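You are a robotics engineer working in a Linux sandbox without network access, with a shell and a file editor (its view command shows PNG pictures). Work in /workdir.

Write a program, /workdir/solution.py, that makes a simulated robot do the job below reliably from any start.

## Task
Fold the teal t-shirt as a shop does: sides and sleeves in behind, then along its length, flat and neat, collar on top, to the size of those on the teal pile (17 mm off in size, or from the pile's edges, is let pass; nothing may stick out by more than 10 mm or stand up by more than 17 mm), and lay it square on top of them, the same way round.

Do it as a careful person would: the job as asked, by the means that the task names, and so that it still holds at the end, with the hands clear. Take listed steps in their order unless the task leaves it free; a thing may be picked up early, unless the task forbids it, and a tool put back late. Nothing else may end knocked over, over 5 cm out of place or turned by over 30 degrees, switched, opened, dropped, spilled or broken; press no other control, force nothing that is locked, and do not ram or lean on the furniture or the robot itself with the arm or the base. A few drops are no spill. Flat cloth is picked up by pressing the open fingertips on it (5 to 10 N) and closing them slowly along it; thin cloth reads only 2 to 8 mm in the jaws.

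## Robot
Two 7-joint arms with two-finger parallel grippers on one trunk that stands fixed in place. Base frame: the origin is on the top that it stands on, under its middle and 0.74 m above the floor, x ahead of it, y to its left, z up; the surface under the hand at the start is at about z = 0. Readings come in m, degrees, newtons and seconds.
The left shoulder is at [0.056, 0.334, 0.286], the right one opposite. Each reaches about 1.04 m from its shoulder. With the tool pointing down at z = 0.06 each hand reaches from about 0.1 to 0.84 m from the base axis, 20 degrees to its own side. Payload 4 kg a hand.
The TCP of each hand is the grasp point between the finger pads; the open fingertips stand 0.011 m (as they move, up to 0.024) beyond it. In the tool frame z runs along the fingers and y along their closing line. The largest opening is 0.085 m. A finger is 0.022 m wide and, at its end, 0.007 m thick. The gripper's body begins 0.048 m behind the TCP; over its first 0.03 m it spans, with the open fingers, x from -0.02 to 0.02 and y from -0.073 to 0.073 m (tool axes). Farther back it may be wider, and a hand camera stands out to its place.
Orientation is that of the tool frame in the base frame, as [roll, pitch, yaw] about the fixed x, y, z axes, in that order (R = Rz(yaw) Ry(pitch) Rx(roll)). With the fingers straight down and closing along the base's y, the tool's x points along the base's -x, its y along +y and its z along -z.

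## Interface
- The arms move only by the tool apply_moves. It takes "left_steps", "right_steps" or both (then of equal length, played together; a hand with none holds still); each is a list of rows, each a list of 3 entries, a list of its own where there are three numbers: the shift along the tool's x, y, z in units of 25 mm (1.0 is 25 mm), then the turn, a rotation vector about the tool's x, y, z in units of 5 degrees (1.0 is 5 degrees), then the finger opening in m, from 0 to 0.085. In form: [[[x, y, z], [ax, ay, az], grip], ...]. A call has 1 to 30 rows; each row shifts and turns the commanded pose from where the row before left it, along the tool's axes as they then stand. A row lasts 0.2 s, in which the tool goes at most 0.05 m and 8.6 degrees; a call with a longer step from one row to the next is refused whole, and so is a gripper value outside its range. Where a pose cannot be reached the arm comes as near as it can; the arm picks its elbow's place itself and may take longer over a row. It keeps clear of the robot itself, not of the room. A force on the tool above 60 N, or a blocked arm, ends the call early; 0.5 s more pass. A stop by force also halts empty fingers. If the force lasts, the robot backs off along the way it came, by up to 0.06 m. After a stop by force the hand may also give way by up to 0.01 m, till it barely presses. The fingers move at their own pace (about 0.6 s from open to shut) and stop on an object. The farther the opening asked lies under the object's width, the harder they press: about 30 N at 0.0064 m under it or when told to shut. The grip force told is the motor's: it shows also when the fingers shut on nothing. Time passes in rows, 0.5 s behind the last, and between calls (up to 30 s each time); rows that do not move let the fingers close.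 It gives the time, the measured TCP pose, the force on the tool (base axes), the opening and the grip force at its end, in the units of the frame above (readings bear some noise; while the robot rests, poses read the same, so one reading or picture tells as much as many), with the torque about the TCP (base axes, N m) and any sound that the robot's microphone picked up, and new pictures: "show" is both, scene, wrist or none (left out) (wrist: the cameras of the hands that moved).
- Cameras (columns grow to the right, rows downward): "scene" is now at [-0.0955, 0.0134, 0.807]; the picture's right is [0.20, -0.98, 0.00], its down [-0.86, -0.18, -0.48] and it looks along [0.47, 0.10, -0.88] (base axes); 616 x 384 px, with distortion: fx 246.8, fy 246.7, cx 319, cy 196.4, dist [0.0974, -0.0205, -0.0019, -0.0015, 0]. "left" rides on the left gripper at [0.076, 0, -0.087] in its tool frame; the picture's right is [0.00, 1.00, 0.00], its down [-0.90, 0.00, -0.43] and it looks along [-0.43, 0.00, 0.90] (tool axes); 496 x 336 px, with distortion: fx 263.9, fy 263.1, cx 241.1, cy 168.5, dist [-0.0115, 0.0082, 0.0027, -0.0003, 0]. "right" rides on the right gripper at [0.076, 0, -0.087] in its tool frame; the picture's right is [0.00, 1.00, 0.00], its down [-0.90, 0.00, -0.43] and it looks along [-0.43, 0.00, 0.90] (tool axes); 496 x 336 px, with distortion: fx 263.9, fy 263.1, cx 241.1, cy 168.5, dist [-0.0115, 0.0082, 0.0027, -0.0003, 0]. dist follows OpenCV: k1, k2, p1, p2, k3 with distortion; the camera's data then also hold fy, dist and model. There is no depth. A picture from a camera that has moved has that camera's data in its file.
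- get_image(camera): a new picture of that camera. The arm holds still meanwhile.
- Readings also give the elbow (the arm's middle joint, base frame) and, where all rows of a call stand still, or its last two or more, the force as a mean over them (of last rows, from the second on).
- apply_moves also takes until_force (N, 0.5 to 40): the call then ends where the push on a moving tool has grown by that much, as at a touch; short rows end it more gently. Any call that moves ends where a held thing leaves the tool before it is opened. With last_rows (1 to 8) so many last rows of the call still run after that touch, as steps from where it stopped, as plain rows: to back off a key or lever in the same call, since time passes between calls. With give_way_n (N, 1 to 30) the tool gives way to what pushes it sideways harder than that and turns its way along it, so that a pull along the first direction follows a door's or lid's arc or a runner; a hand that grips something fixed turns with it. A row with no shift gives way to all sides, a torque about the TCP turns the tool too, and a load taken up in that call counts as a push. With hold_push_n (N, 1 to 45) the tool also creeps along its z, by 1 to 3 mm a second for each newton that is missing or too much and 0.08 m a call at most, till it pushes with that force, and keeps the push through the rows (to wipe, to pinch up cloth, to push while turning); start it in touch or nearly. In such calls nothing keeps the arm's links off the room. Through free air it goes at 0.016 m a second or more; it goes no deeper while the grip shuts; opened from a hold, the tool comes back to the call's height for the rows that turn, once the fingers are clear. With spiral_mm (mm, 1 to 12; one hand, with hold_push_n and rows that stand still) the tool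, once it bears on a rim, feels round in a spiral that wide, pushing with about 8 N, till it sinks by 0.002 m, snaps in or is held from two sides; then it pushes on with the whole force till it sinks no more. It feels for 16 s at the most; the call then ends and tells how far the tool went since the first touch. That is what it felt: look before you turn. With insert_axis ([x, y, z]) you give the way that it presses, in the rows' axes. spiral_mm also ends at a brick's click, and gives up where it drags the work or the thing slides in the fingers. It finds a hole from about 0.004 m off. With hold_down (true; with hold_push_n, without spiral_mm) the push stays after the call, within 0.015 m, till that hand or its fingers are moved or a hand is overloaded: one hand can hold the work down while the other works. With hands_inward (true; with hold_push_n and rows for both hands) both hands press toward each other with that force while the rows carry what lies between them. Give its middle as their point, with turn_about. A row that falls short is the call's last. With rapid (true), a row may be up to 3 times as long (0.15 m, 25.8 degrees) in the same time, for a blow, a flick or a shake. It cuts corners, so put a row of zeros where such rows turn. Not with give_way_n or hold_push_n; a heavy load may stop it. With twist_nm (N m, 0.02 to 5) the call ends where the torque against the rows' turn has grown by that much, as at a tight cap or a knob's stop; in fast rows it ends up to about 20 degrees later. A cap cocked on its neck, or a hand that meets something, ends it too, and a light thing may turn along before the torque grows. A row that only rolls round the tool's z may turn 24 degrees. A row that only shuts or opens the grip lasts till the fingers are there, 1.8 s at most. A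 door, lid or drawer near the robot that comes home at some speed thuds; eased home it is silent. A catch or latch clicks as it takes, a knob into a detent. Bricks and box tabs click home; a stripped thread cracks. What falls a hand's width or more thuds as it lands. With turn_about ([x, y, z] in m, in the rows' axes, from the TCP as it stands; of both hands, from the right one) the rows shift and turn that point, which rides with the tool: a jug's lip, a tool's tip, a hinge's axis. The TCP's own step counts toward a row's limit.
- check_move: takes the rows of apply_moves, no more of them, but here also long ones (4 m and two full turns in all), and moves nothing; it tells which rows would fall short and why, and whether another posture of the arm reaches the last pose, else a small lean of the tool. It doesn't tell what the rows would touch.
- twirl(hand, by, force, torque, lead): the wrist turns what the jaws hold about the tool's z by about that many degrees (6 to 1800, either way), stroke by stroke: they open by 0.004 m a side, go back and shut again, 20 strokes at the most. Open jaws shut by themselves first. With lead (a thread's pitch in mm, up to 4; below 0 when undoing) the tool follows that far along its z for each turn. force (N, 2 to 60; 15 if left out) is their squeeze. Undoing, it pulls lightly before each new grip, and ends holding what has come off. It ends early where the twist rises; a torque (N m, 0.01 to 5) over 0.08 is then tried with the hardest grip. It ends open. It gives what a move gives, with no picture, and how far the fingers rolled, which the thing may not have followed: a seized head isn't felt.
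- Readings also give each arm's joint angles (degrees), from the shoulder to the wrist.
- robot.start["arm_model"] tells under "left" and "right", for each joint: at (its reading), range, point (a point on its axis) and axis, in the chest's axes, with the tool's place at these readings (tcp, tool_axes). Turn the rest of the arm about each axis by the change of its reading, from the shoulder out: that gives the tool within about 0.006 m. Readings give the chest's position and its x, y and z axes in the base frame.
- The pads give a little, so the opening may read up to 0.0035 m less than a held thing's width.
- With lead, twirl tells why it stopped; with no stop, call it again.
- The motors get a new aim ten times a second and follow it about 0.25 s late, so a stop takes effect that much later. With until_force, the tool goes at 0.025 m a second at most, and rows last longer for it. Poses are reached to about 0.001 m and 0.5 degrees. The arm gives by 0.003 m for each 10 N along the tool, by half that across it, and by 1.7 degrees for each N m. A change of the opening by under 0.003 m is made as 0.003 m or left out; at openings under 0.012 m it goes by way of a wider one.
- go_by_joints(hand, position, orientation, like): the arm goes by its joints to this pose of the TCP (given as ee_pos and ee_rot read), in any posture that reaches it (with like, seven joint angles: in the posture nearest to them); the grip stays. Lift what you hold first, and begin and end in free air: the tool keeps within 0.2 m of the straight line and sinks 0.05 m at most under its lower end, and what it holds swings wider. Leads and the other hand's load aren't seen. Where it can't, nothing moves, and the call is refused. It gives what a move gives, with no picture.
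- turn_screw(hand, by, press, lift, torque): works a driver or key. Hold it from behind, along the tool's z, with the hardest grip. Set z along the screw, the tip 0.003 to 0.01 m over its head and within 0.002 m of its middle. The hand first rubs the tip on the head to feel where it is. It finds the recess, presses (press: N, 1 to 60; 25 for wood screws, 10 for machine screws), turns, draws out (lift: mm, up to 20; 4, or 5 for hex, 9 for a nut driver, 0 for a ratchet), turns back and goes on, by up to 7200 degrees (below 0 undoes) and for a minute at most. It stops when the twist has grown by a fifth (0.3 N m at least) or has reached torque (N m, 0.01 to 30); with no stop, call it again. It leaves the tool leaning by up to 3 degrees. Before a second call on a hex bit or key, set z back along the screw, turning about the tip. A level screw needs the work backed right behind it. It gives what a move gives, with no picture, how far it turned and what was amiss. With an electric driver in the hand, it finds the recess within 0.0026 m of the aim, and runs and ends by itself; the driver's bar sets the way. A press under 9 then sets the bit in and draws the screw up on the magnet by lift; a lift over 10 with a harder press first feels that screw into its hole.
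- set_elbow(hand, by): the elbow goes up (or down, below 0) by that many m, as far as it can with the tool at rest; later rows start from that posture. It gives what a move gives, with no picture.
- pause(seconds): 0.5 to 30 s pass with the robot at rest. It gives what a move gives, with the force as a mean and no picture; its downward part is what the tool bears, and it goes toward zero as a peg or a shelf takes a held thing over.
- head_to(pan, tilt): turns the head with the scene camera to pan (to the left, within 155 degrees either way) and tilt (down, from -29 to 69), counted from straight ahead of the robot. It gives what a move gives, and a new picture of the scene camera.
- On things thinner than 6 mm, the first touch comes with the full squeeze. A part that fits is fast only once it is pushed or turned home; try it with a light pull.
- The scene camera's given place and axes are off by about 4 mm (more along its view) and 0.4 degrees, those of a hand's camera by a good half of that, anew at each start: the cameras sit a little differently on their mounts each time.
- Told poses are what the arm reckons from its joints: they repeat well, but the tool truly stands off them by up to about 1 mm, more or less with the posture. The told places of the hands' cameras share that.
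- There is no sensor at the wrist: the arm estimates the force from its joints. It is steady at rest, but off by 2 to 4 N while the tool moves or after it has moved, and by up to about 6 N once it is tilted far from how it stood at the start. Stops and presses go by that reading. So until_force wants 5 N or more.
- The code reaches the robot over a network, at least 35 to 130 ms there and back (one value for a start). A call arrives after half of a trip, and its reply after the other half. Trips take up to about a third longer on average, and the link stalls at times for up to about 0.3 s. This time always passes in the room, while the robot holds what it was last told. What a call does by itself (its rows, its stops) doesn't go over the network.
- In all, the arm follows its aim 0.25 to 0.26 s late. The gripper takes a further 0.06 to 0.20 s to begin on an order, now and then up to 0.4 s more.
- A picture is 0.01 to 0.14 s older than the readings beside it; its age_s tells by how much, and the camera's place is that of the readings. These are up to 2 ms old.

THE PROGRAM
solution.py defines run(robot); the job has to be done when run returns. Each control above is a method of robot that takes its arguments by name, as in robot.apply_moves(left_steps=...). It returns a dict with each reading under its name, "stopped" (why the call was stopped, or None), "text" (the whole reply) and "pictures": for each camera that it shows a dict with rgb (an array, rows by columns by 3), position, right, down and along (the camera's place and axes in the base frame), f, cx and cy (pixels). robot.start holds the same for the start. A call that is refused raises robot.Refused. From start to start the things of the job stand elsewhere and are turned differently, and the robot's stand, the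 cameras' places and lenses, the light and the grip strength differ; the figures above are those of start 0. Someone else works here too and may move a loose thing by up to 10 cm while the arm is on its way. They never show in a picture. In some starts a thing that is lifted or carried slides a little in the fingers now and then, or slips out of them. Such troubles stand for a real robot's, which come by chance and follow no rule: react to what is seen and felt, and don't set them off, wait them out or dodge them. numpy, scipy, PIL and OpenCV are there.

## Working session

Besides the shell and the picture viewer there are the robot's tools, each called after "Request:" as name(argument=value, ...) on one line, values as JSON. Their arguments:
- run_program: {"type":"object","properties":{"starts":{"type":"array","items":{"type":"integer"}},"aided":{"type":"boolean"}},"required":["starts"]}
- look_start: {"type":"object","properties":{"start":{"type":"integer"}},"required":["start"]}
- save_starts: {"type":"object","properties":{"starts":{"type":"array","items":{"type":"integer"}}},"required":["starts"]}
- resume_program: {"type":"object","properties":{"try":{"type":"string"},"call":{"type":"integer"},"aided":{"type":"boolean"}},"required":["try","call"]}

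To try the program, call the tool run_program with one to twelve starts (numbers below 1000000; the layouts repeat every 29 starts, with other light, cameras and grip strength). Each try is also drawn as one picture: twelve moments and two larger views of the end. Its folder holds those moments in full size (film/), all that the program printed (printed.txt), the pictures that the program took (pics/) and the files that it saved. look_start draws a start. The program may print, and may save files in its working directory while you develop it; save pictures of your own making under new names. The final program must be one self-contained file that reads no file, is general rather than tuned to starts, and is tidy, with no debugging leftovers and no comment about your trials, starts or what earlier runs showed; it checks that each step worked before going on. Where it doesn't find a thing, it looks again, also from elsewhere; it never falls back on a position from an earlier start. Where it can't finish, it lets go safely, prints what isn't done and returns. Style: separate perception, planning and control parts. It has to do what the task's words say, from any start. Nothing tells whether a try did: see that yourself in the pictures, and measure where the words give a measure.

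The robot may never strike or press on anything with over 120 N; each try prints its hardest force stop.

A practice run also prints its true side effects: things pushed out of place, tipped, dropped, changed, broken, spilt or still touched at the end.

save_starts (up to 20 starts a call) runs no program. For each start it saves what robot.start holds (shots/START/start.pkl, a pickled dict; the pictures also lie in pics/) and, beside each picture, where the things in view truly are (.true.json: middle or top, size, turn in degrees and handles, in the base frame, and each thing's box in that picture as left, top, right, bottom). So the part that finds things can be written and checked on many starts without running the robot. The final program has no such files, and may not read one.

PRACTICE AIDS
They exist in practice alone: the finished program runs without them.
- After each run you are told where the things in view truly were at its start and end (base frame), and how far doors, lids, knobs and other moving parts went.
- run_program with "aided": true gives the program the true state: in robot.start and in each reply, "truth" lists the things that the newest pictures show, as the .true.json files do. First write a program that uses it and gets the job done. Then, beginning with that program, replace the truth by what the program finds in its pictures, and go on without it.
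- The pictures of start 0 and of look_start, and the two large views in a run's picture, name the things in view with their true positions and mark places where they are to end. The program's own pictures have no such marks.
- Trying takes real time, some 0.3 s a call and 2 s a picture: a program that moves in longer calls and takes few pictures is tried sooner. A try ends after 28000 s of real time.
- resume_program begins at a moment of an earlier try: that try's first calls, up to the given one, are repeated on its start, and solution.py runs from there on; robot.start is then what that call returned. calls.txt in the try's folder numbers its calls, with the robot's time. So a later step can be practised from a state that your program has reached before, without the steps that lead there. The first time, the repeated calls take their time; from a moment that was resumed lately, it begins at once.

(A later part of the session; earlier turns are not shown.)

```bash
cd /workdir && cat src/a_head.py src/b_perception.py
```

```text
"""Fold the teal t-shirt as a shop does and lay it on the teal pile.

The shirt stays face up throughout. Each fold is draped: both hands pinch the
fold line, lift it till the part beyond hangs free, and lay it back so that
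this part ends up underneath. The lengthwise fold is draped straight onto the
pile.
"""
from collections import namedtuple

import cv2
import numpy as np
from scipy import ndimage
from scipy.spatial.transform import Rotation

HANDS = ("left", "right")
UP = np.array([0.0, 0.0, 1.0])


class Failure(Exception):
    """A step did not work; the text says what is wrong."""


def unit(vector):
    return vector / np.linalg.norm(vector)


def turn(axis, degrees):
    return Rotation.from_rotvec(np.radians(degrees) * unit(axis)).as_matrix()


class Frame:
    """Level axes on a shirt: s runs from the collar to the hem, t to the left."""

    def __init__(self, origin, heading):
        self.origin = np.array([origin[0], origin[1], 0.0])
        self.heading = heading
        self.along, self.across = turn(UP, heading).T[:2]

    def point(self, s, t, z=0.0):
        return self.origin + s * self.along + t * self.across + z * UP

    def coordinates(self, points):
        offset = np.asarray(points)[..., :2] - self.origin[:2]
        return offset @ self.along[:2], offset @ self.across[:2]


# --------------------------------------------------------------------------
# Perception
# --------------------------------------------------------------------------

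CELL = 0.001                              # m per cell of a top view
VIEW_X, VIEW_Y = (-0.05, 0.95), (-0.75, 0.75)
TEAL_LEVEL = 0.22
FOLDED_AREA = (0.018, 0.062)              # m^2 that a folded shirt covers

Patch = namedtuple("Patch", "outline area centre disc lettering")


def project(picture, points):
    """Pixel columns and rows of base-frame points; far outside where unseen."""
    offset = points - np.asarray(picture["position"], np.float32)
    depth = offset @ np.asarray(picture["along"], np.float32)
    safe = np.maximum(depth, 0.01)
    x = offset @ np.asarray(picture["right"], np.float32) / safe
    y = offset @ np.asarray(picture["down"], np.float32) / safe
    k1, k2, p1, p2, k3 = (float(k) for k in picture.get("dist", [0] * 5))
    r2 = np.minimum(x * x + y * y, 4.0)
    gain = 1 + r2 * (k1 + r2 * (k2 + r2 * k3))
    column = picture["f"] * (x * gain + 2 * p1 * x * y + p2 * (r2 + 2 * x * x))
    row = picture.get("fy", picture["f"]) * (
        y * gain + p1 * (r2 + 2 * y * y) + 2 * p2 * x * y)
    unseen = (depth <= 0.01) | (r2 > 3.2)
    return (np.where(unseen, -1e4, column + picture["cx"]).astype(np.float32),
            np.where(unseen, -1e4, row + picture["cy"]).astype(np.float32))


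def cells_to_base(cells):
    return np.asarray(cells, float) * CELL + (VIEW_X[0], VIEW_Y[0])


def round_kernel(diameter):
    size = int(diameter / CELL) | 1
    return cv2.getStructuringElement(cv2.MORPH_ELLIPSE, (size, size))


def finger_mask(picture):
    """Pixels of a hand camera that its own open fingers may cover."""
    rows, columns = np.indices(picture["rgb"].shape[:2])
    x = (columns - picture["cx"]) / picture["f"]
    y = (rows - picture["cy"]) / picture["f"]
    return (np.abs(x) > 0.30) & (y > 0.10)


class TopView:
    """A picture redrawn on the level plane at a given height, sorted by colour."""

    def __init__(self, picture, height, on_hand=True):
        self.height = height
        self.camera = np.asarray(picture["position"], float)
        x, y = np.meshgrid(np.arange(*VIEW_X, CELL, dtype=np.float32),
                           np.arange(*VIEW_Y, CELL, dtype=np.float32), indexing="ij")
        columns, rows = project(picture, np.dstack([x, y, np.full_like(x, height)]))
        rgb = cv2.GaussianBlur(np.asarray(picture["rgb"], np.float32), (0, 0), 0.6)
        clear = np.ones(rgb.shape[:2], np.uint8)
        if on_hand:
            clear[finger_mask(picture)] = 0
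        self.seen = cv2.remap(clear, columns, rows, cv2.INTER_NEAREST) > 0
        self.rgb = cv2.remap(rgb, columns, rows, cv2.INTER_LINEAR)
        red, green, blue = np.moveaxis(self.rgb, 2, 0)
        self.teal = ((np.minimum(green, blue) - red) / (np.maximum(green, blue) + 10)
                     > TEAL_LEVEL)

    def patches(self):
        """Teal things, largest first; things that merely touch are kept apart."""
        printed = ndimage.binary_fill_holes(self.teal).astype(np.uint8)
        cloth = cv2.morphologyEx(printed, cv2.MORPH_OPEN, round_kernel(0.005))
        cores, count = ndimage.label(cv2.erode(cloth, round_kernel(0.06)))
        if count == 0:
            return []
        distance, nearest = ndimage.distance_transform_edt(cores == 0, return_indices=True)
        owner = cores[tuple(nearest)] * (cloth > 0) * (distance < 0.08 / CELL)
        found = [self._describe(owner == label) for label in range(1, count + 1)]
        return sorted(found, key=lambda patch: -patch.area)

    def _describe(self, mask):
        contours, _ = cv2.findContours(mask.astype(np.uint8), cv2.RETR_EXTERNAL,
                                       cv2.CHAIN_APPROX_NONE)
        rim = max(contours, key=len)[:, 0, ::-1]
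        well_seen = cv2.erode(self.seen.astype(np.uint8), round_kernel(0.007)) > 0
        rim = rim[well_seen[tuple(rim.T)]]
        disc = self._disc(mask)
        return Patch(outline=cells_to_base(rim),
                     area=mask.sum() * CELL ** 2,
                     centre=self._middle(mask),
                     disc=self._middle(disc),
                     lettering=self._middle(self._lettering(mask, disc)))

    def _disc(self, mask):
        """The disc printed on the chest: the widest island of another colour."""
        islands = cv2.morphologyEx((mask & ~self.teal).astype(np.uint8), cv2.MORPH_OPEN,
                                   round_kernel(0.04))
        labels, count = ndimage.label(islands)
        if count == 0:
            return None
        return labels == 1 + np.argmax(np.bincount(labels.ravel())[1:])

    def _lettering(self, mask, disc):
        """The white word that is printed next to the disc, on its hem side."""
        if disc is None:
            return None
        from_disc = cv2.distanceTransform((~disc).astype(np.uint8), cv2.DIST_L2, 3) * CELL
        inner = cv2.erode(mask.astype(np.uint8), round_kernel(0.012)) > 0
        red = self.rgb[..., 0]
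        cloth_red, disc_red = np.median(red[mask & self.teal]), np.median(red[disc])
        white = (inner & (from_disc > 0.009) & (from_disc < 0.075)
                 & (red > cloth_red + 0.35 * (disc_red - cloth_red)))
        return white if white.sum() * CELL ** 2 > 0.0002 else None

    @staticmethod
    def _middle(mask):
        return None if mask is None else cells_to_base(np.argwhere(mask).mean(axis=0))


def fit_line(x, y, tolerance=0.003):
    """Slope and offset of the straight line that most of the points follow."""
    if len(x) < 20 or np.ptp(x) < 0.03:
        raise Failure("an edge of the shirt is out of sight")
    best = None
    for slope in np.arange(-0.3, 0.3, 0.01):
        offsets = np.sort(y - slope * x)
        support = np.searchsorted(offsets, offsets + 2 * tolerance) - np.arange(len(x))
        if best is None or support.max() > best[0]:
            best = support.max(), slope, offsets[support.argmax()] + tolerance
    near = np.abs(y - best[1] * x - best[2]) <= tolerance * 1.5
    return np.polyfit(x[near], y[near], 1)


class Shape:
    """Outline of a shirt, flat or folded, in axes through its printed disc."""

    def __init__(self, patch):
        if patch.disc is None or patch.lettering is None:
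            raise Failure("the print on the shirt's front is not in sight")
        self.patch = patch
        way = patch.lettering - patch.disc
        self._set_frame(np.degrees(np.arctan2(way[1], way[0])))
        for _ in range(2):
            self._set_frame(self.frame.heading + self._heading_error())

    def _set_frame(self, heading):
        self.frame = Frame(self.patch.disc, heading)
        self.s, self.t = self.frame.coordinates(self.patch.outline)
        middle = np.abs(self.t) < 0.07
        if not (middle & (self.s < 0)).any() or not (middle & (self.s > 0)).any():
            raise Failure("an end of the shirt is out of sight")
        self.collar = np.percentile(self.s[middle & (self.s < 0)], 2)
        self.end = np.median(self.s[(np.abs(self.t) < 0.06) & (self.s > 0)])
        self.length = self.end - self.collar

    def _heading_error(self):
        start = self.collar + (0.22 if self.length > 0.35 else 0.04)
        slopes = [self.side_line(side, start, self.end - 0.025)[0] for side in (1, -1)]
        return np.degrees(np.arctan(np.mean(slopes)))

    def side_line(self, side, start, stop):
        """The left (+1) or right (-1) edge between two values of s, as t(s)."""
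        chosen = (side * self.t > 0.03) & (self.s > start) & (self.s < stop)
        return fit_line(self.s[chosen], self.t[chosen])

    def half_width(self, side, s, span=0.02):
        """How far the cloth reaches to one side about a value of s; nan if unseen."""
        chosen = (side * self.t > 0.03) & (np.abs(self.s - s) < span)
        return np.percentile(side * self.t[chosen], 75) if chosen.sum() > 8 else np.nan

    def width(self, s, span=0.02):
        return self.half_width(1, s, span) + self.half_width(-1, s, span)


def crossing_height(first, second):
    """Height of a mark that two cameras see; each is given as (camera, point on ray)."""
    starts, slopes = [], []
    for camera, point in (first, second):
        slope = (point[:2] - camera[:2]) / (point[2] - camera[2])
        starts.append(camera[:2] - slope * camera[2])
        slopes.append(slope)
    spread = slopes[0] - slopes[1]
    return float((starts[1] - starts[0]) @ spread / (spread @ spread))
```

```bash
cd /workdir && cat src/c_planning.py src/d_control.py
```

```text
# --------------------------------------------------------------------------
# Planning
# --------------------------------------------------------------------------

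OPEN, SHUT = 0.085, 0.0
FINGER_WIDTH = 0.022
CAMERA_MOUNT = np.array([0.076, 0.0, -0.087])
FINGERS_DOWN = np.diag([-1.0, 1.0, -1.0])

SIDE_OPENING, SIDE_PUSH = 0.06, 8.0       # wide enough to gather front and back
SIDE_DRAPE = 0.145                        # m up and inward: the sleeve hangs free
SIDE_AT_SHOULDER, SIDE_AT_HEM = 0.05, 0.02    # pinches, m from the shirt's ends
SHOULDER_TAPER = 0.004                    # the shoulders spread a little in the air
SIDE_ALLOWANCE = 0.0
STRIP_NARROWER = 0.012
APEX = {False: [(0.16, 0.175), (0.15, 0.155)], True: [(0.16, 0.175), (0.15, 0.155)]}

MIDDLE_OPENING, MIDDLE_PUSH = 0.06, 8.0
MIDDLE_INSET = 0.052                      # pinches, m from the strip's edges
MIDDLE_ALLOWANCE = 0.003                  # cloth taken up by the bend of the fold
FAR_HAND_LEAN = 45.0                      # lets the farther arm reach over the pile
LAY_SHORT = 0.028                         # the gathered ridge unrolls this far

CREASE_PITCH, CREASE_INSET, CREASE_DEPTH = 0.025, 0.008, 0.002
SIDE_DRAG = 0.008
CREASE_DWELL = 0
SIDE_GATHER = 0.028

SHORTEST_STRETCH, LONGEST_STRETCH = 0.40, 0.955

Pose = namedtuple("Pose", "position rotation opening")
Pile = namedtuple("Pile", "frame length width top disc")


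def fingertip_length(opening):
    """How far the fingertips stand beyond the TCP; they swing forward as they shut."""
    return np.sqrt(0.057 ** 2 - (opening / 2 - 0.0053) ** 2) - 0.0328


def pointing_down(yaw):
    """Fingers down; at yaw 180 they close along y and the camera is on the far side."""
    return turn(UP, yaw) @ FINGERS_DOWN


def fingertips_at(point, rotation, opening):
    """The pose that has the fingertips' end over a point and their lowest corner level with it."""
    corner = FINGER_WIDTH / 2 * abs(rotation[2, 0])
    return Pose(point - fingertip_length(opening) * rotation[:, 2] + corner * UP,
                rotation, opening)


class Reach:
    """What an arm can reach, judged by the distance from its shoulder to its wrist."""

    def __init__(self, start, hand):
        model = start["arm_model"][hand]
        joints = np.asarray(model["point"], float)
        self.shoulder = (np.asarray(start["chest position"])
                         + joints[1] @ np.asarray(start["chest axes"]))
        self.hand_length = np.linalg.norm(np.asarray(model["tcp"]) - joints[5])
        self.arm_length = (np.linalg.norm(joints[3] - joints[1])
                           + np.linalg.norm(joints[5] - joints[3]))

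    def stretch(self, pose):
        wrist = pose.position - self.hand_length * pose.rotation[:, 2]
        return np.linalg.norm(wrist - self.shoulder) / self.arm_length

    def leaned(self, point, rotation, opening, axis=None):
        """The fingertips at a point, the hand leaned just enough to keep it in reach."""
        toward = np.cross(-rotation[:, 2], self.shoulder - point)
        axis = toward if axis is None else axis * np.sign(axis @ toward)
        if self.stretch(fingertips_at(point, rotation, opening)) < SHORTEST_STRETCH:
            axis = -axis
        for degrees in range(0, 52, 2):
            pose = fingertips_at(point, turn(axis, degrees) @ rotation, opening)
            if SHORTEST_STRETCH <= self.stretch(pose) <= LONGEST_STRETCH:
                break
        return pose


def look_pose(reach, frame, far_edge, height):
    """The hand camera over a thing, with the thing's far edge near the picture's top."""
    for tilt in range(0, 26, 2):
        rotation = pointing_down(frame.heading + 180) @ turn(np.array([0, 1.0, 0]), tilt)
        camera = frame.point(far_edge - 0.8 * height * np.tan(np.radians(tilt)), 0, height)
        pose = Pose(camera - rotation @ CAMERA_MOUNT, rotation, OPEN)
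        if reach.stretch(pose) <= 0.83:
            break
    return pose


Drape = namedtuple("Drape", "hover touch drift carry lay release")


def side_fold_line(shape, side, width, other_side_done):
    """The two points, at the shoulder and at the hem, by which one side is folded in."""
    points = []
    for s, taper in ((shape.collar + SIDE_AT_SHOULDER, SHOULDER_TAPER),
                     (shape.end - SIDE_AT_HEM, 0.0)):
        half = (width - STRIP_NARROWER) / 2 - taper
        if other_side_done:
            edge = np.polyval(shape.side_line(-side, shape.collar + 0.04, shape.end - 0.01), s)
            half += np.clip(half - abs(edge), -0.012, 0.012)
        points.append(shape.frame.point(s, side * (half + SIDE_ALLOWANCE)))
    return points


def plan_side_fold(reach, point, frame, side, second):
    """One hand's part in draping a side of the shirt underneath."""
    outward = side * frame.across
    upright = pointing_down(frame.heading + 180)
    pinch = reach.leaned(point, upright, SIDE_OPENING, axis=frame.across).rotation

    def at(out, up, opening=SHUT):
        return reach.leaned(point + (out - SIDE_GATHER) * outward + up * UP, pinch, opening)

    (a, b), (c, d) = APEX[second]
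    return Drape(hover=[at(SIDE_GATHER, 0.10, SIDE_OPENING)],
                 touch=[fingertips_at(point + 0.004 * UP, pinch, SIDE_OPENING)],
                 drift=-SIDE_GATHER * outward,
                 carry=[at(-a * k, b * k) for k in (0.5, 1.0)],
                 lay=[at(-c, d), at(-c / 2, d / 2 + 0.006), at(0, 0.012),
                      at(SIDE_DRAG, 0.012)],
                 release=[at(SIDE_DRAG, 0.012, 0.025), at(0.05, 0.018, 0.025),
                          at(0.05, 0.18, 0.025)])


def plan_length_fold(reach, shape, pile, side, lean):
    """One hand's part in lifting the strip by its middle and draping it onto the pile."""
    fold = shape.collar + pile.length + MIDDLE_ALLOWANCE
    left, right = (shape.half_width(k, fold, 0.03) for k in (1, -1))
    offset = side * ((left + right) / 2 - MIDDLE_INSET)
    point = shape.frame.point(fold, (left - right) / 2 + offset)
    hang = max(shape.end - fold, fold - shape.collar)

    def grip(frame, pitch=0.0):
        return (turn(frame.across, pitch) @ turn(frame.along, -side * lean)
                @ pointing_down(frame.heading + 90))

    def on_table(up, opening=SHUT):
        return reach.leaned(point + up * UP, grip(shape.frame), opening,
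                            axis=shape.frame.along)

    def on_pile(back, up, pitch, opening=SHUT):
        place = pile.frame.point(pile.length / 2 - LAY_SHORT - back, offset, pile.top + up)
        return reach.leaned(place, grip(pile.frame, pitch), opening)

    run = hang - 0.015
    return Drape(hover=[on_table(0.10, MIDDLE_OPENING)],
                 touch=[on_table(0.004, MIDDLE_OPENING)],
                 drift=np.zeros(3),
                 carry=[on_table(hang + 0.04), on_pile(run, hang + 0.01, 0)],
                 lay=[on_pile(run, run - 0.005, 0), on_pile(run / 2 + 0.012, run / 2 + 0.008, 10),
                      on_pile(0.025, 0.02, 20), on_pile(0, 0.02, 20)],
                 release=[on_pile(0, 0.02, 20, 0.03), on_pile(-0.03, 0.04, 20, 0.03),
                          on_pile(-0.03, 0.16, 0, 0.03)])


def plan_creasing(reach, points, frame, thickness=0.0):
    """Press the shut fingertips down on each point in turn, the last part slowly."""
    clear = 0.034 + 4 * thickness
    heights = (clear, *(thickness + h for h in (0.012, 0.006, 0.002, -CREASE_DEPTH, -CREASE_DEPTH)), clear)
    way = []
    for point in points:
        rotation = reach.leaned(point, pointing_down(frame.heading + 180), SHUT,
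                                axis=frame.across).rotation
        way += [fingertips_at(point + height * UP, rotation, SHUT) for height in heights]
    return way


def crease_points(shape, side):
    """Points just inside a side fold, from the hem to the shoulder."""
    start, stop = shape.collar + 0.035, shape.end - 0.012
    stations = np.linspace(stop, start, int(round((stop - start) / CREASE_PITCH)) + 1)
    halves = np.array([shape.half_width(side, s, 0.012) for s in stations])
    known = np.isfinite(halves)
    halves = np.interp(-stations, -stations[known], halves[known])
    return [shape.frame.point(s, side * (half - CREASE_INSET))
            for s, half in zip(stations, halves)]


def patting_points(shape, pile):
    """Points round the three folded edges of the shirt on the pile."""
    limit = pile.width / 2 - 0.008
    stations = np.arange(shape.collar + 0.05, shape.end - 0.02, CREASE_PITCH)
    sides = [[shape.frame.point(s, side * (shape.half_width(side, s, 0.012) - 0.014))
              for s in stations] for side in (1, -1)]
    end = [shape.frame.point(shape.end - 0.012, t) for t in np.linspace(0.07, -0.07, 8)]
    points = [p for p in sides[0] + end + sides[1][::-1] if np.isfinite(p).all()]
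    s, t = pile.frame.coordinates(points)
    return [pile.frame.point(min(a, pile.length / 2 - 0.004), np.clip(b, -limit, limit), pile.top)
            for a, b in zip(s, t)]


# --------------------------------------------------------------------------
# Control
# --------------------------------------------------------------------------

ROWS_PER_CALL = 30
HELD_GAP = 0.0012                         # m between the jaws with cloth in them
ELBOW_OUT = [-45, 35, -80, 95, 35, 80, -40]


class Slipped(Failure):
    """The cloth left a hand."""


def rows_between(start, poses):
    """Rows for apply_moves: each one a step in the axes of the pose before it."""
    rows = []
    for before, pose in zip([start] + poses, poses):
        shift = before.rotation.T @ (pose.position - before.position)
        twist = Rotation.from_matrix(before.rotation.T @ pose.rotation).as_rotvec(degrees=True)
        rows.append([(shift / 0.025).tolist(), (twist / 5).tolist(), float(pose.opening)])
    return rows


def subdivide(starts, ways, step, degrees=8.0):
    """Cut the hands' ways into rows, so that they pass their waypoints together."""
    paths = {hand: [] for hand in ways}
    here = dict(starts)
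    for waypoints in zip(*ways.values()):
        goals = dict(zip(ways, waypoints))
        twists = {hand: Rotation.from_matrix(here[hand].rotation.T @ goal.rotation).as_rotvec()
                  for hand, goal in goals.items()}
        count = int(np.ceil(max(
            max(np.linalg.norm(goal.position - here[hand].position) / step,
                np.degrees(np.linalg.norm(twists[hand])) / degrees, 1e-3)
            for hand, goal in goals.items())))
        for hand, goal in goals.items():
            start = here[hand]
            paths[hand] += [
                Pose(start.position + share * (goal.position - start.position),
                     start.rotation @ Rotation.from_rotvec(share * twists[hand]).as_matrix(),
                     goal.opening)
                for share in np.arange(1, count + 1) / count]
        here = goals
    return paths


class Arms:
    """Moves the two hands and checks that they went where they were told."""

    def __init__(self, robot):
        self.robot = robot
        self.reading = robot.start
        self.opening = dict.fromkeys(HANDS, OPEN)
        self.reach = {hand: Reach(robot.start, hand) for hand in HANDS}

    def pose(self, hand):
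        rotation = Rotation.from_euler("xyz", self.reading[hand + "_ee_rot"], degrees=True)
        return Pose(np.array(self.reading[hand + "_ee_pos"], float), rotation.as_matrix(),
                    self.opening[hand])

    def holds(self, hand):
        return self.reading[hand + "_finger_gap"] > HELD_GAP

    def picture(self, camera):
        return self.robot.get_image(camera=camera)["pictures"][camera]

    def can_follow(self, ways):
        steps = {hand + "_steps": rows_between(self.pose(hand), way) for hand, way in ways.items()}
        return "every row is in reach" in self.robot.check_move(**steps)["text"]

    def follow(self, ways, step=0.04, carrying=False):
        """Take the hands through their waypoints; ways maps a hand to a list of poses."""
        starts = {hand: self.pose(hand) for hand in ways}
        paths = subdivide(starts, ways, step)
        rows = {hand: rows_between(starts[hand], path) for hand, path in paths.items()}
        total = len(next(iter(rows.values())))
        for first in range(0, total, ROWS_PER_CALL):
            last = min(first + ROWS_PER_CALL, total)
            self.reading = self.robot.apply_moves(
                **{hand + "_steps": rows[hand][first:last] for hand in rows})
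            for hand, path in paths.items():
                self.opening[hand] = path[last - 1].opening
            if carrying and not all(self.holds(hand) for hand in ways):
                raise Slipped("the cloth slipped out of the fingers")
            if self.reading["stopped"]:
                raise Failure(f"a move was stopped: {self.reading['stopped']}")
            for hand, path in paths.items():
                if np.linalg.norm(self.pose(hand).position - path[last - 1].position) > 0.02:
                    raise Failure(f"the {hand} hand could not reach its place")

    def pinch(self, drifts, push):
        """Press the open fingertips on the cloth and close them slowly along it.

        Each hand moves by its drift meanwhile, and draws back as its fingers grow longer.
        """
        steps = {}
        for hand, drift in drifts.items():
            opening = self.opening[hand]
            gaps = np.array([opening] * 4 + [*np.arange(opening - 0.005, 0.011, -0.005)]
                            + [SHUT] * 3)
            shifts = np.outer(-np.diff(gaps) / opening, self.pose(hand).rotation.T @ drift)
            shifts[:, 2] += 2.5e-5 - np.diff(fingertip_length(gaps))
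            steps[hand + "_steps"] = [[(shift / 0.025).tolist(), [0.0] * 3, float(gap)]
                                      for shift, gap in zip(shifts, gaps[1:])]
            self.opening[hand] = SHUT
        self.reading = self.robot.apply_moves(hold_push_n=push, **steps)
        return all(self.holds(hand) for hand in drifts)

    def swing_to(self, hand, pose, like=ELBOW_OUT):
        """Go to a pose in free air by the joints, with the elbow out to the side."""
        angles = Rotation.from_matrix(pose.rotation).as_euler("xyz", degrees=True)
        self.reading = self.robot.go_by_joints(
            hand=hand, position=pose.position.tolist(), orientation=angles.tolist(), like=like)
```

```bash
cd /workdir && cat src/e_job.py; cat dev/hooks.py; cat dev/x.py; cat build.sh; ls runs | tail -20
```

```text
# --------------------------------------------------------------------------
# The job
# --------------------------------------------------------------------------

SIDE_OF = {"left": 1, "right": -1}
HAND_ON = {1: "left", -1: "right"}
CLOTH_HEIGHT = 0.004
SIZE_ALLOWANCE = 0.006
CREASE = True


def rest_pose(hand, yaw=180.0):
    return Pose(np.array([0.42, SIDE_OF[hand] * 0.33, 0.26]), pointing_down(yaw), OPEN)


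class Job:
    def __init__(self, robot):
        self.robot = robot
        self.arms = Arms(robot)
        self.shirt = None
        self.pile = None

    def find_things(self):
        patches = TopView(self.robot.start["pictures"]["scene"], 0.01, on_hand=False).patches()
        shirt, pile = patches[:2]
        return shirt.centre, pile.centre

    def view_from(self, hand, pose, height):
        self.arms.follow({hand: [pose]})
        return self.arms.picture(hand)

    def measure_pile(self, centre):
        reach = self.arms.reach["right"]
        frame, top = Frame(centre, 0.0), 0.035
        rays = []
        for k in range(2):
            pose = look_pose(reach, frame, 0.13, 0.40)
            if k == 0:
                pose = pose._replace(position=pose.position + [0, 0.13, 0])
            picture = self.view_from("right", pose, top)
            view = TopView(picture, top)
            patch = min(view.patches(), key=lambda p: np.linalg.norm(p.centre - centre))
            shape = Shape(patch)
            rays.append((view.camera, np.append(patch.disc, top)))
            frame = Frame(shape.frame.point((shape.end + shape.collar) / 2, 0), shape.frame.heading)
        top = crossing_height(*rays)
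        view = TopView(picture, top - 0.005)
        shape = Shape(min(view.patches(), key=lambda p: np.linalg.norm(p.centre - centre)))
        s = (shape.end + shape.collar) / 2
        left, right = (shape.half_width(k, s, 0.07) for k in (1, -1))
        self.pile = Pile(Frame(shape.frame.point(s, (left - right) / 2), shape.frame.heading),
                         shape.length + SIZE_ALLOWANCE, left + right + SIZE_ALLOWANCE,
                         top + 0.006, shape.patch.disc)
        self.arms.follow({"right": [rest_pose("right")]})

    def measure_shirt(self, hand, frame, far_edge):
        pose = look_pose(self.arms.reach[hand], frame, far_edge - 0.005, 0.42)
        view = TopView(self.view_from(hand, pose, CLOTH_HEIGHT), CLOTH_HEIGHT)
        self.shirt = Shape(view.patches()[0])

    def look_again(self, hand):
        self.measure_shirt(hand, self.shirt.frame, self.shirt.end)

    def drape(self, plans, push):
        arms = self.arms
        stage = lambda name: {hand: getattr(plan, name) for hand, plan in plans.items()}
        arms.follow(stage("hover"))
        arms.follow(stage("touch"))
        if not arms.pinch(stage("drift"), push):
            raise Failure("the fingers did not catch the cloth")
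        arms.follow(stage("carry"), step=0.03, carrying=True)
        arms.follow(stage("lay"), step=0.022, carrying=True)
        arms.follow(stage("release"), step=0.022)

    def fold_side(self, side, other_side_done):
        far, near = HAND_ON[side], HAND_ON[-side]
        points = side_fold_line(self.shirt, side, self.pile.width, other_side_done)
        plans = {hand: plan_side_fold(self.arms.reach[hand], point, self.shirt.frame, side, other_side_done)
                 for hand, point in zip((near, far), points)}
        self.arms.follow({far: plans[far].hover})
        self.drape(plans, SIDE_PUSH)
        self.arms.follow({hand: [rest_pose(hand)] for hand in [near]})
        self.arms.follow({hand: [rest_pose(hand)] for hand in [far]})

    def crease_sides(self):
        ways = {hand: plan_creasing(self.arms.reach[hand], crease_points(self.shirt, SIDE_OF[hand]),
                                    self.shirt.frame) for hand in HANDS}
        raised = lambda pose: pose._replace(position=pose.position + 0.1 * UP)
        self.arms.follow({hand: [raised(way[0])] for hand, way in ways.items()})
        self.arms.follow(ways)
        self.arms.follow({hand: [raised(way[-1]), rest_pose(hand)] for hand, way in ways.items()})

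    def fold_onto_pile(self):
        plans = {hand: plan_length_fold(self.arms.reach[hand], self.shirt, self.pile, SIDE_OF[hand],
                                        FAR_HAND_LEAN if hand == "left" else 0.0) for hand in HANDS}
        self.drape(plans, MIDDLE_PUSH)
        self.arms.follow({"left": [rest_pose("left", 90)]})

    def pat(self, shape):
        way = plan_creasing(self.arms.reach["right"], patting_points(shape, self.pile),
                            self.pile.frame, 0.004)
        raised = lambda pose: pose._replace(position=pose.position + 0.1 * UP)
        self.arms.follow({"right": [raised(way[0])]})
        self.arms.follow({"right": way + [raised(way[-1])]})

    def measure_stack(self):
        pose = look_pose(self.arms.reach["right"], self.pile.frame, 0.13, 0.42)
        view = TopView(self.view_from("right", pose, 0), self.pile.top + 0.012)
        return Shape(min(view.patches(),
                         key=lambda p: np.linalg.norm(p.centre - self.pile.frame.origin[:2])))

    def do(self):
        shirt_centre, pile_centre = self.find_things()
        for hand in HANDS:
            self.arms.swing_to(hand, rest_pose(hand))
        self.measure_pile(pile_centre)
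        self.measure_shirt("left", Frame(shirt_centre, 0.0), 0.25)
        self.fold_side(1, False)
        self.look_again("right")
        self.fold_side(-1, True)
        self.look_again("left")
        self.arms.follow({"left": [rest_pose("left")]})
        if CREASE:
            self.crease_sides()
            self.look_again("left")
            self.arms.follow({"left": [rest_pose("left")]})
        self.fold_onto_pile()
        self.pat(self.measure_stack())
        self.measure_stack()


def run(robot):
    try:
        Job(robot).do()
    except (Failure, robot.Refused) as failure:
        print("Not done:", failure)


# ======== DEV HOOKS ========
import time as _time, traceback as _tb, pickle as _pk
_T0=_time.time()
_LOG=open('log.txt','w')
def L(*a):
    print(*a,file=_LOG,flush=True)
def P(*a):
    print(*a); L(*a)
def _wrap_robot(robot):
    class W:
        n=0
        def __getattr__(s,k):
            v=getattr(robot,k)
            if k in('apply_moves','go_by_joints','set_elbow','pause','check_move','get_image','head_to'):
                def f(**kw):
                    r=v(**kw); W.n+=1
                    caller=[x.name for x in _tb.extract_stack()[:-1] if 'solution' in x.filename and x.name not in('run','do','f','g','_run')]
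                    if 'left_ee_pos' in r:
                        L(f"#{W.n} [{_time.time()-_T0:.0f}] t={r['t']:.1f} {k} {'/'.join(caller)} stop={r['stopped']}")
                        for h in HANDS:
                            if h+'_steps' in kw or kw.get('hand')==h:
                                L(f"     {h[0]} p={r[h+'_ee_pos']} F={r[h+'_ft_force']} gap={r[h+'_finger_gap']} j={[round(x) for x in r[h+'_joint angles']]}")
                    else: L(f"#{W.n} {k} {'/'.join(caller)} {r['text'][:300] if k=='check_move' else ''}")
                    for t in r.get('truth') or []:
                        if isinstance(t,dict) and t.get('name')=='teal t-shirt' and r.get('pictures'): _STATE['truth']=t; L('     TRUE',t)
                    if k!='check_move':
                        ex=[l for l in r['text'].split('\n') if l.strip() and not l.startswith(('left_','right_','chest','head','t:','truth','left joints','right joints'))]
                        if ex and k!='get_image': L('     TEXT',[e[:200] for e in ex])
                    return r
                return f
            return v
    return W()
def _desc(sh):
    ss=[sh.collar+x for x in(0.04,0.1,0.16,0.22,0.3,0.37,0.43) if sh.collar+x<sh.end]
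    return 'disc %s hd %.1f col %.0f len %.0f L %s R %s'%((sh.frame.origin[:2]*1000).round().astype(int).tolist(),sh.frame.heading,sh.collar*1000,sh.length*1000,*[' '.join('%.0f'%(1000*sh.half_width(k,s,0.012)) for s in ss) for k in(1,-1)])
def _after(cls,name,fn):
    o=getattr(cls,name)
    def g(self,*a,**k):
        r=o(self,*a,**k); fn(self,r); return r
    setattr(cls,name,g)
_STATE={}
def _pile(j,r):
    p=j.pile; _STATE['pile']=(p.frame.origin,p.frame.heading,p.length,p.width,p.top); _pk.dump(_STATE,open('state.pkl','wb'))
    L('PILE',p.frame.origin.round(4),'%.1f %.3f x %.3f top %.3f'%(p.frame.heading,p.length,p.width,p.top))
def _stack(j,sh):
    s,t=j.pile.frame.coordinates(sh.patch.outline); d=j.pile.frame.coordinates(sh.frame.origin)
    P('STACK s %.0f..%.0f t %.0f..%.0f disc %.0f %.0f dh %.1f | %s'%(s.min()*1e3,s.max()*1e3,t.min()*1e3,t.max()*1e3,d[0]*1e3,d[1]*1e3,sh.frame.heading-j.pile.frame.heading,_desc(sh)))
    t=_STATE.get('truth')
    if t:
        s_,t_=j.pile.frame.coordinates(t['own_corners']); P('  top %.0f corners'%(t['top_z']*1e3),[(int(a*1e3),int(b*1e3)) for a,b in zip(s_,t_)])
_after(Job,'measure_pile',_pile)
_after(Job,'measure_shirt',lambda j,r:L('SHIRT',_desc(j.shirt),'top',_STATE.get('truth',{}).get('top_z'),'corners',[int(x*1e3) for x in j.shirt.frame.coordinates(_STATE['truth']['own_corners'])[1]] if 'truth' in _STATE else ''))
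_after(Job,'measure_stack',_stack)
_run=run
_KEYS={0: (0.4481, 0.3076, 0.4404, -0.1338), 1: (0.4979, 0.2996, 0.4298, -0.165), 2: (0.4329, 0.1535, 0.5039, -0.2014), 3: (0.4218, 0.1819, 0.494, -0.2263), 4: (0.4191, 0.1896, 0.4506, -0.0908), 5: (0.4883, 0.2402, 0.4968, -0.2214), 6: (0.4119, 0.2054, 0.5039, -0.2038), 7: (0.476, 0.4081, 0.3743, -0.0387), 8: (0.445, 0.3117, 0.4494, -0.0961), 9: (0.4491, 0.0984, 0.4181, -0.3474), 10: (0.5171, 0.1673, 0.4733, -0.2667), 11: (0.4511, 0.0874, 0.4437, -0.3141), 12: (0.4129, 0.2004, 0.4966, -0.2202), 13: (0.4052, 0.2169, 0.4803, -0.255), 14: (0.4631, 0.2846, 0.4282, -0.1658), 15: (0.4142, 0.3519, 0.3667, -0.084), 16: (0.4337, 0.1519, 0.4609, -0.2886), 17: (0.4328, 0.1548, 0.4215, -0.1835), 18: (0.4933, 0.228, 0.4328, -0.1549), 19: (0.4353, 0.1472, 0.509, -0.1927), 20: (0.4122, 0.2043, 0.4931, -0.2289), 21: (0.4222, 0.1824, 0.4964, -0.2214), 22: (0.4371, 0.1429, 0.4314, -0.1597), 23: (0.4569, 0.2942, 0.4383, -0.1387), 24: (0.4202, 0.1868, 0.4092, -0.2092), 25: (0.4169, 0.1942, 0.4109, -0.2064), 26: (0.4149, 0.1986, 0.4333, -0.1545), 27: (0.4512, 0.358, 0.4494, -0.0979), 28: (0.4518, 0.0846, 0.4577, -0.2933)}
def run(robot):
    d=robot.start; k=np.array([d['left_ee_pos'][0],d['left_ee_pos'][1],d['right_ee_pos'][0],d['right_ee_pos'][1]])
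    lay=min(_KEYS,key=lambda i:np.linalg.norm(k-_KEYS[i])); _STATE['layout']=lay
    L('layout',lay,np.linalg.norm(k-_KEYS[lay]))
    if '_VARY' in globals():
        o=_VARY(lay); globals().update(o); P('VARY',o)
    try: _run(_wrap_robot(robot))
    except Exception: P(_tb.format_exc()[-900:])
_ST=[]
def _stereo(j,hand,tag,frame,pts,z,tilt=15):
    R=pointing_down(frame.heading+180)@turn(np.array([0,1.,0]),tilt); ps=[]
    for s,t in pts:
        j.arms.follow({hand:[Pose(frame.point(s,t,z)-R@CAMERA_MOUNT,R,OPEN)]}); ps.append({k:v for k,v in j.arms.picture(hand).items()})
    _ST.append((tag,frame.origin,frame.heading,ps)); _pk.dump(_ST,open('stereo.pkl','wb'))
def _hook_stereo():
    def a(j,hand):
        sh=j.shirt
        if sh.width(0.25)<0.22 and not _ST: _stereo(j,hand,'strip',Frame(sh.frame.point(0.09,0),sh.frame.heading),[(0.09,0.04),(0.09,-0.04)],0.37)
    o=Job.look_again
    def g(j,hand): o(j,hand); a(j,hand)
    Job.look_again=g
    o2=Job.measure_stack
    def g2(j):
        _stereo(j,'right','stack',j.pile.frame,[(0.03,0.04),(0.03,-0.04)],0.34); return o2(j)
    Job.measure_stack=g2
_hook_stereo()
def _VARY(l):
    i=[6,12,25,18,1,2].index(l)
    global APEX
    APEX=[{False:[(0.16,0.175),(0.15,0.155)],True:[(0.16,0.175),(0.15,0.155)]},
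          {False:[(0.19,0.19),(0.16,0.16)],True:[(0.135,0.185),(0.155,0.16)]},
          {False:[(0.19,0.17),(0.15,0.16)],True:[(0.18,0.165),(0.15,0.16)]}][i%3]
    return {'V':'ABC'[i%3],'CREASE':i>=3}
#!/bin/bash
# build.sh [extra.py] : dev build ; build.sh final : tidy build
cd /workdir
cat src/a_head.py src/b_perception.py src/c_planning.py src/d_control.py src/e_job.py > solution.py
if [ "$1" != final ]; then cat dev/hooks.py >> solution.py; [ -n "$1" ] && cat "$1" >> solution.py; fi
python3 -c "import ast;ast.parse(open('/workdir/solution.py').read())" && wc -l solution.py
021_start18
021_start2
021_start21
021_start24
021_start25
021_start3
021_start6
022_start21
023_start1
023_start12
023_start18
023_start2
023_start25
023_start6
024_start1
024_start12
024_start18
024_start2
024_start25
024_start6
```

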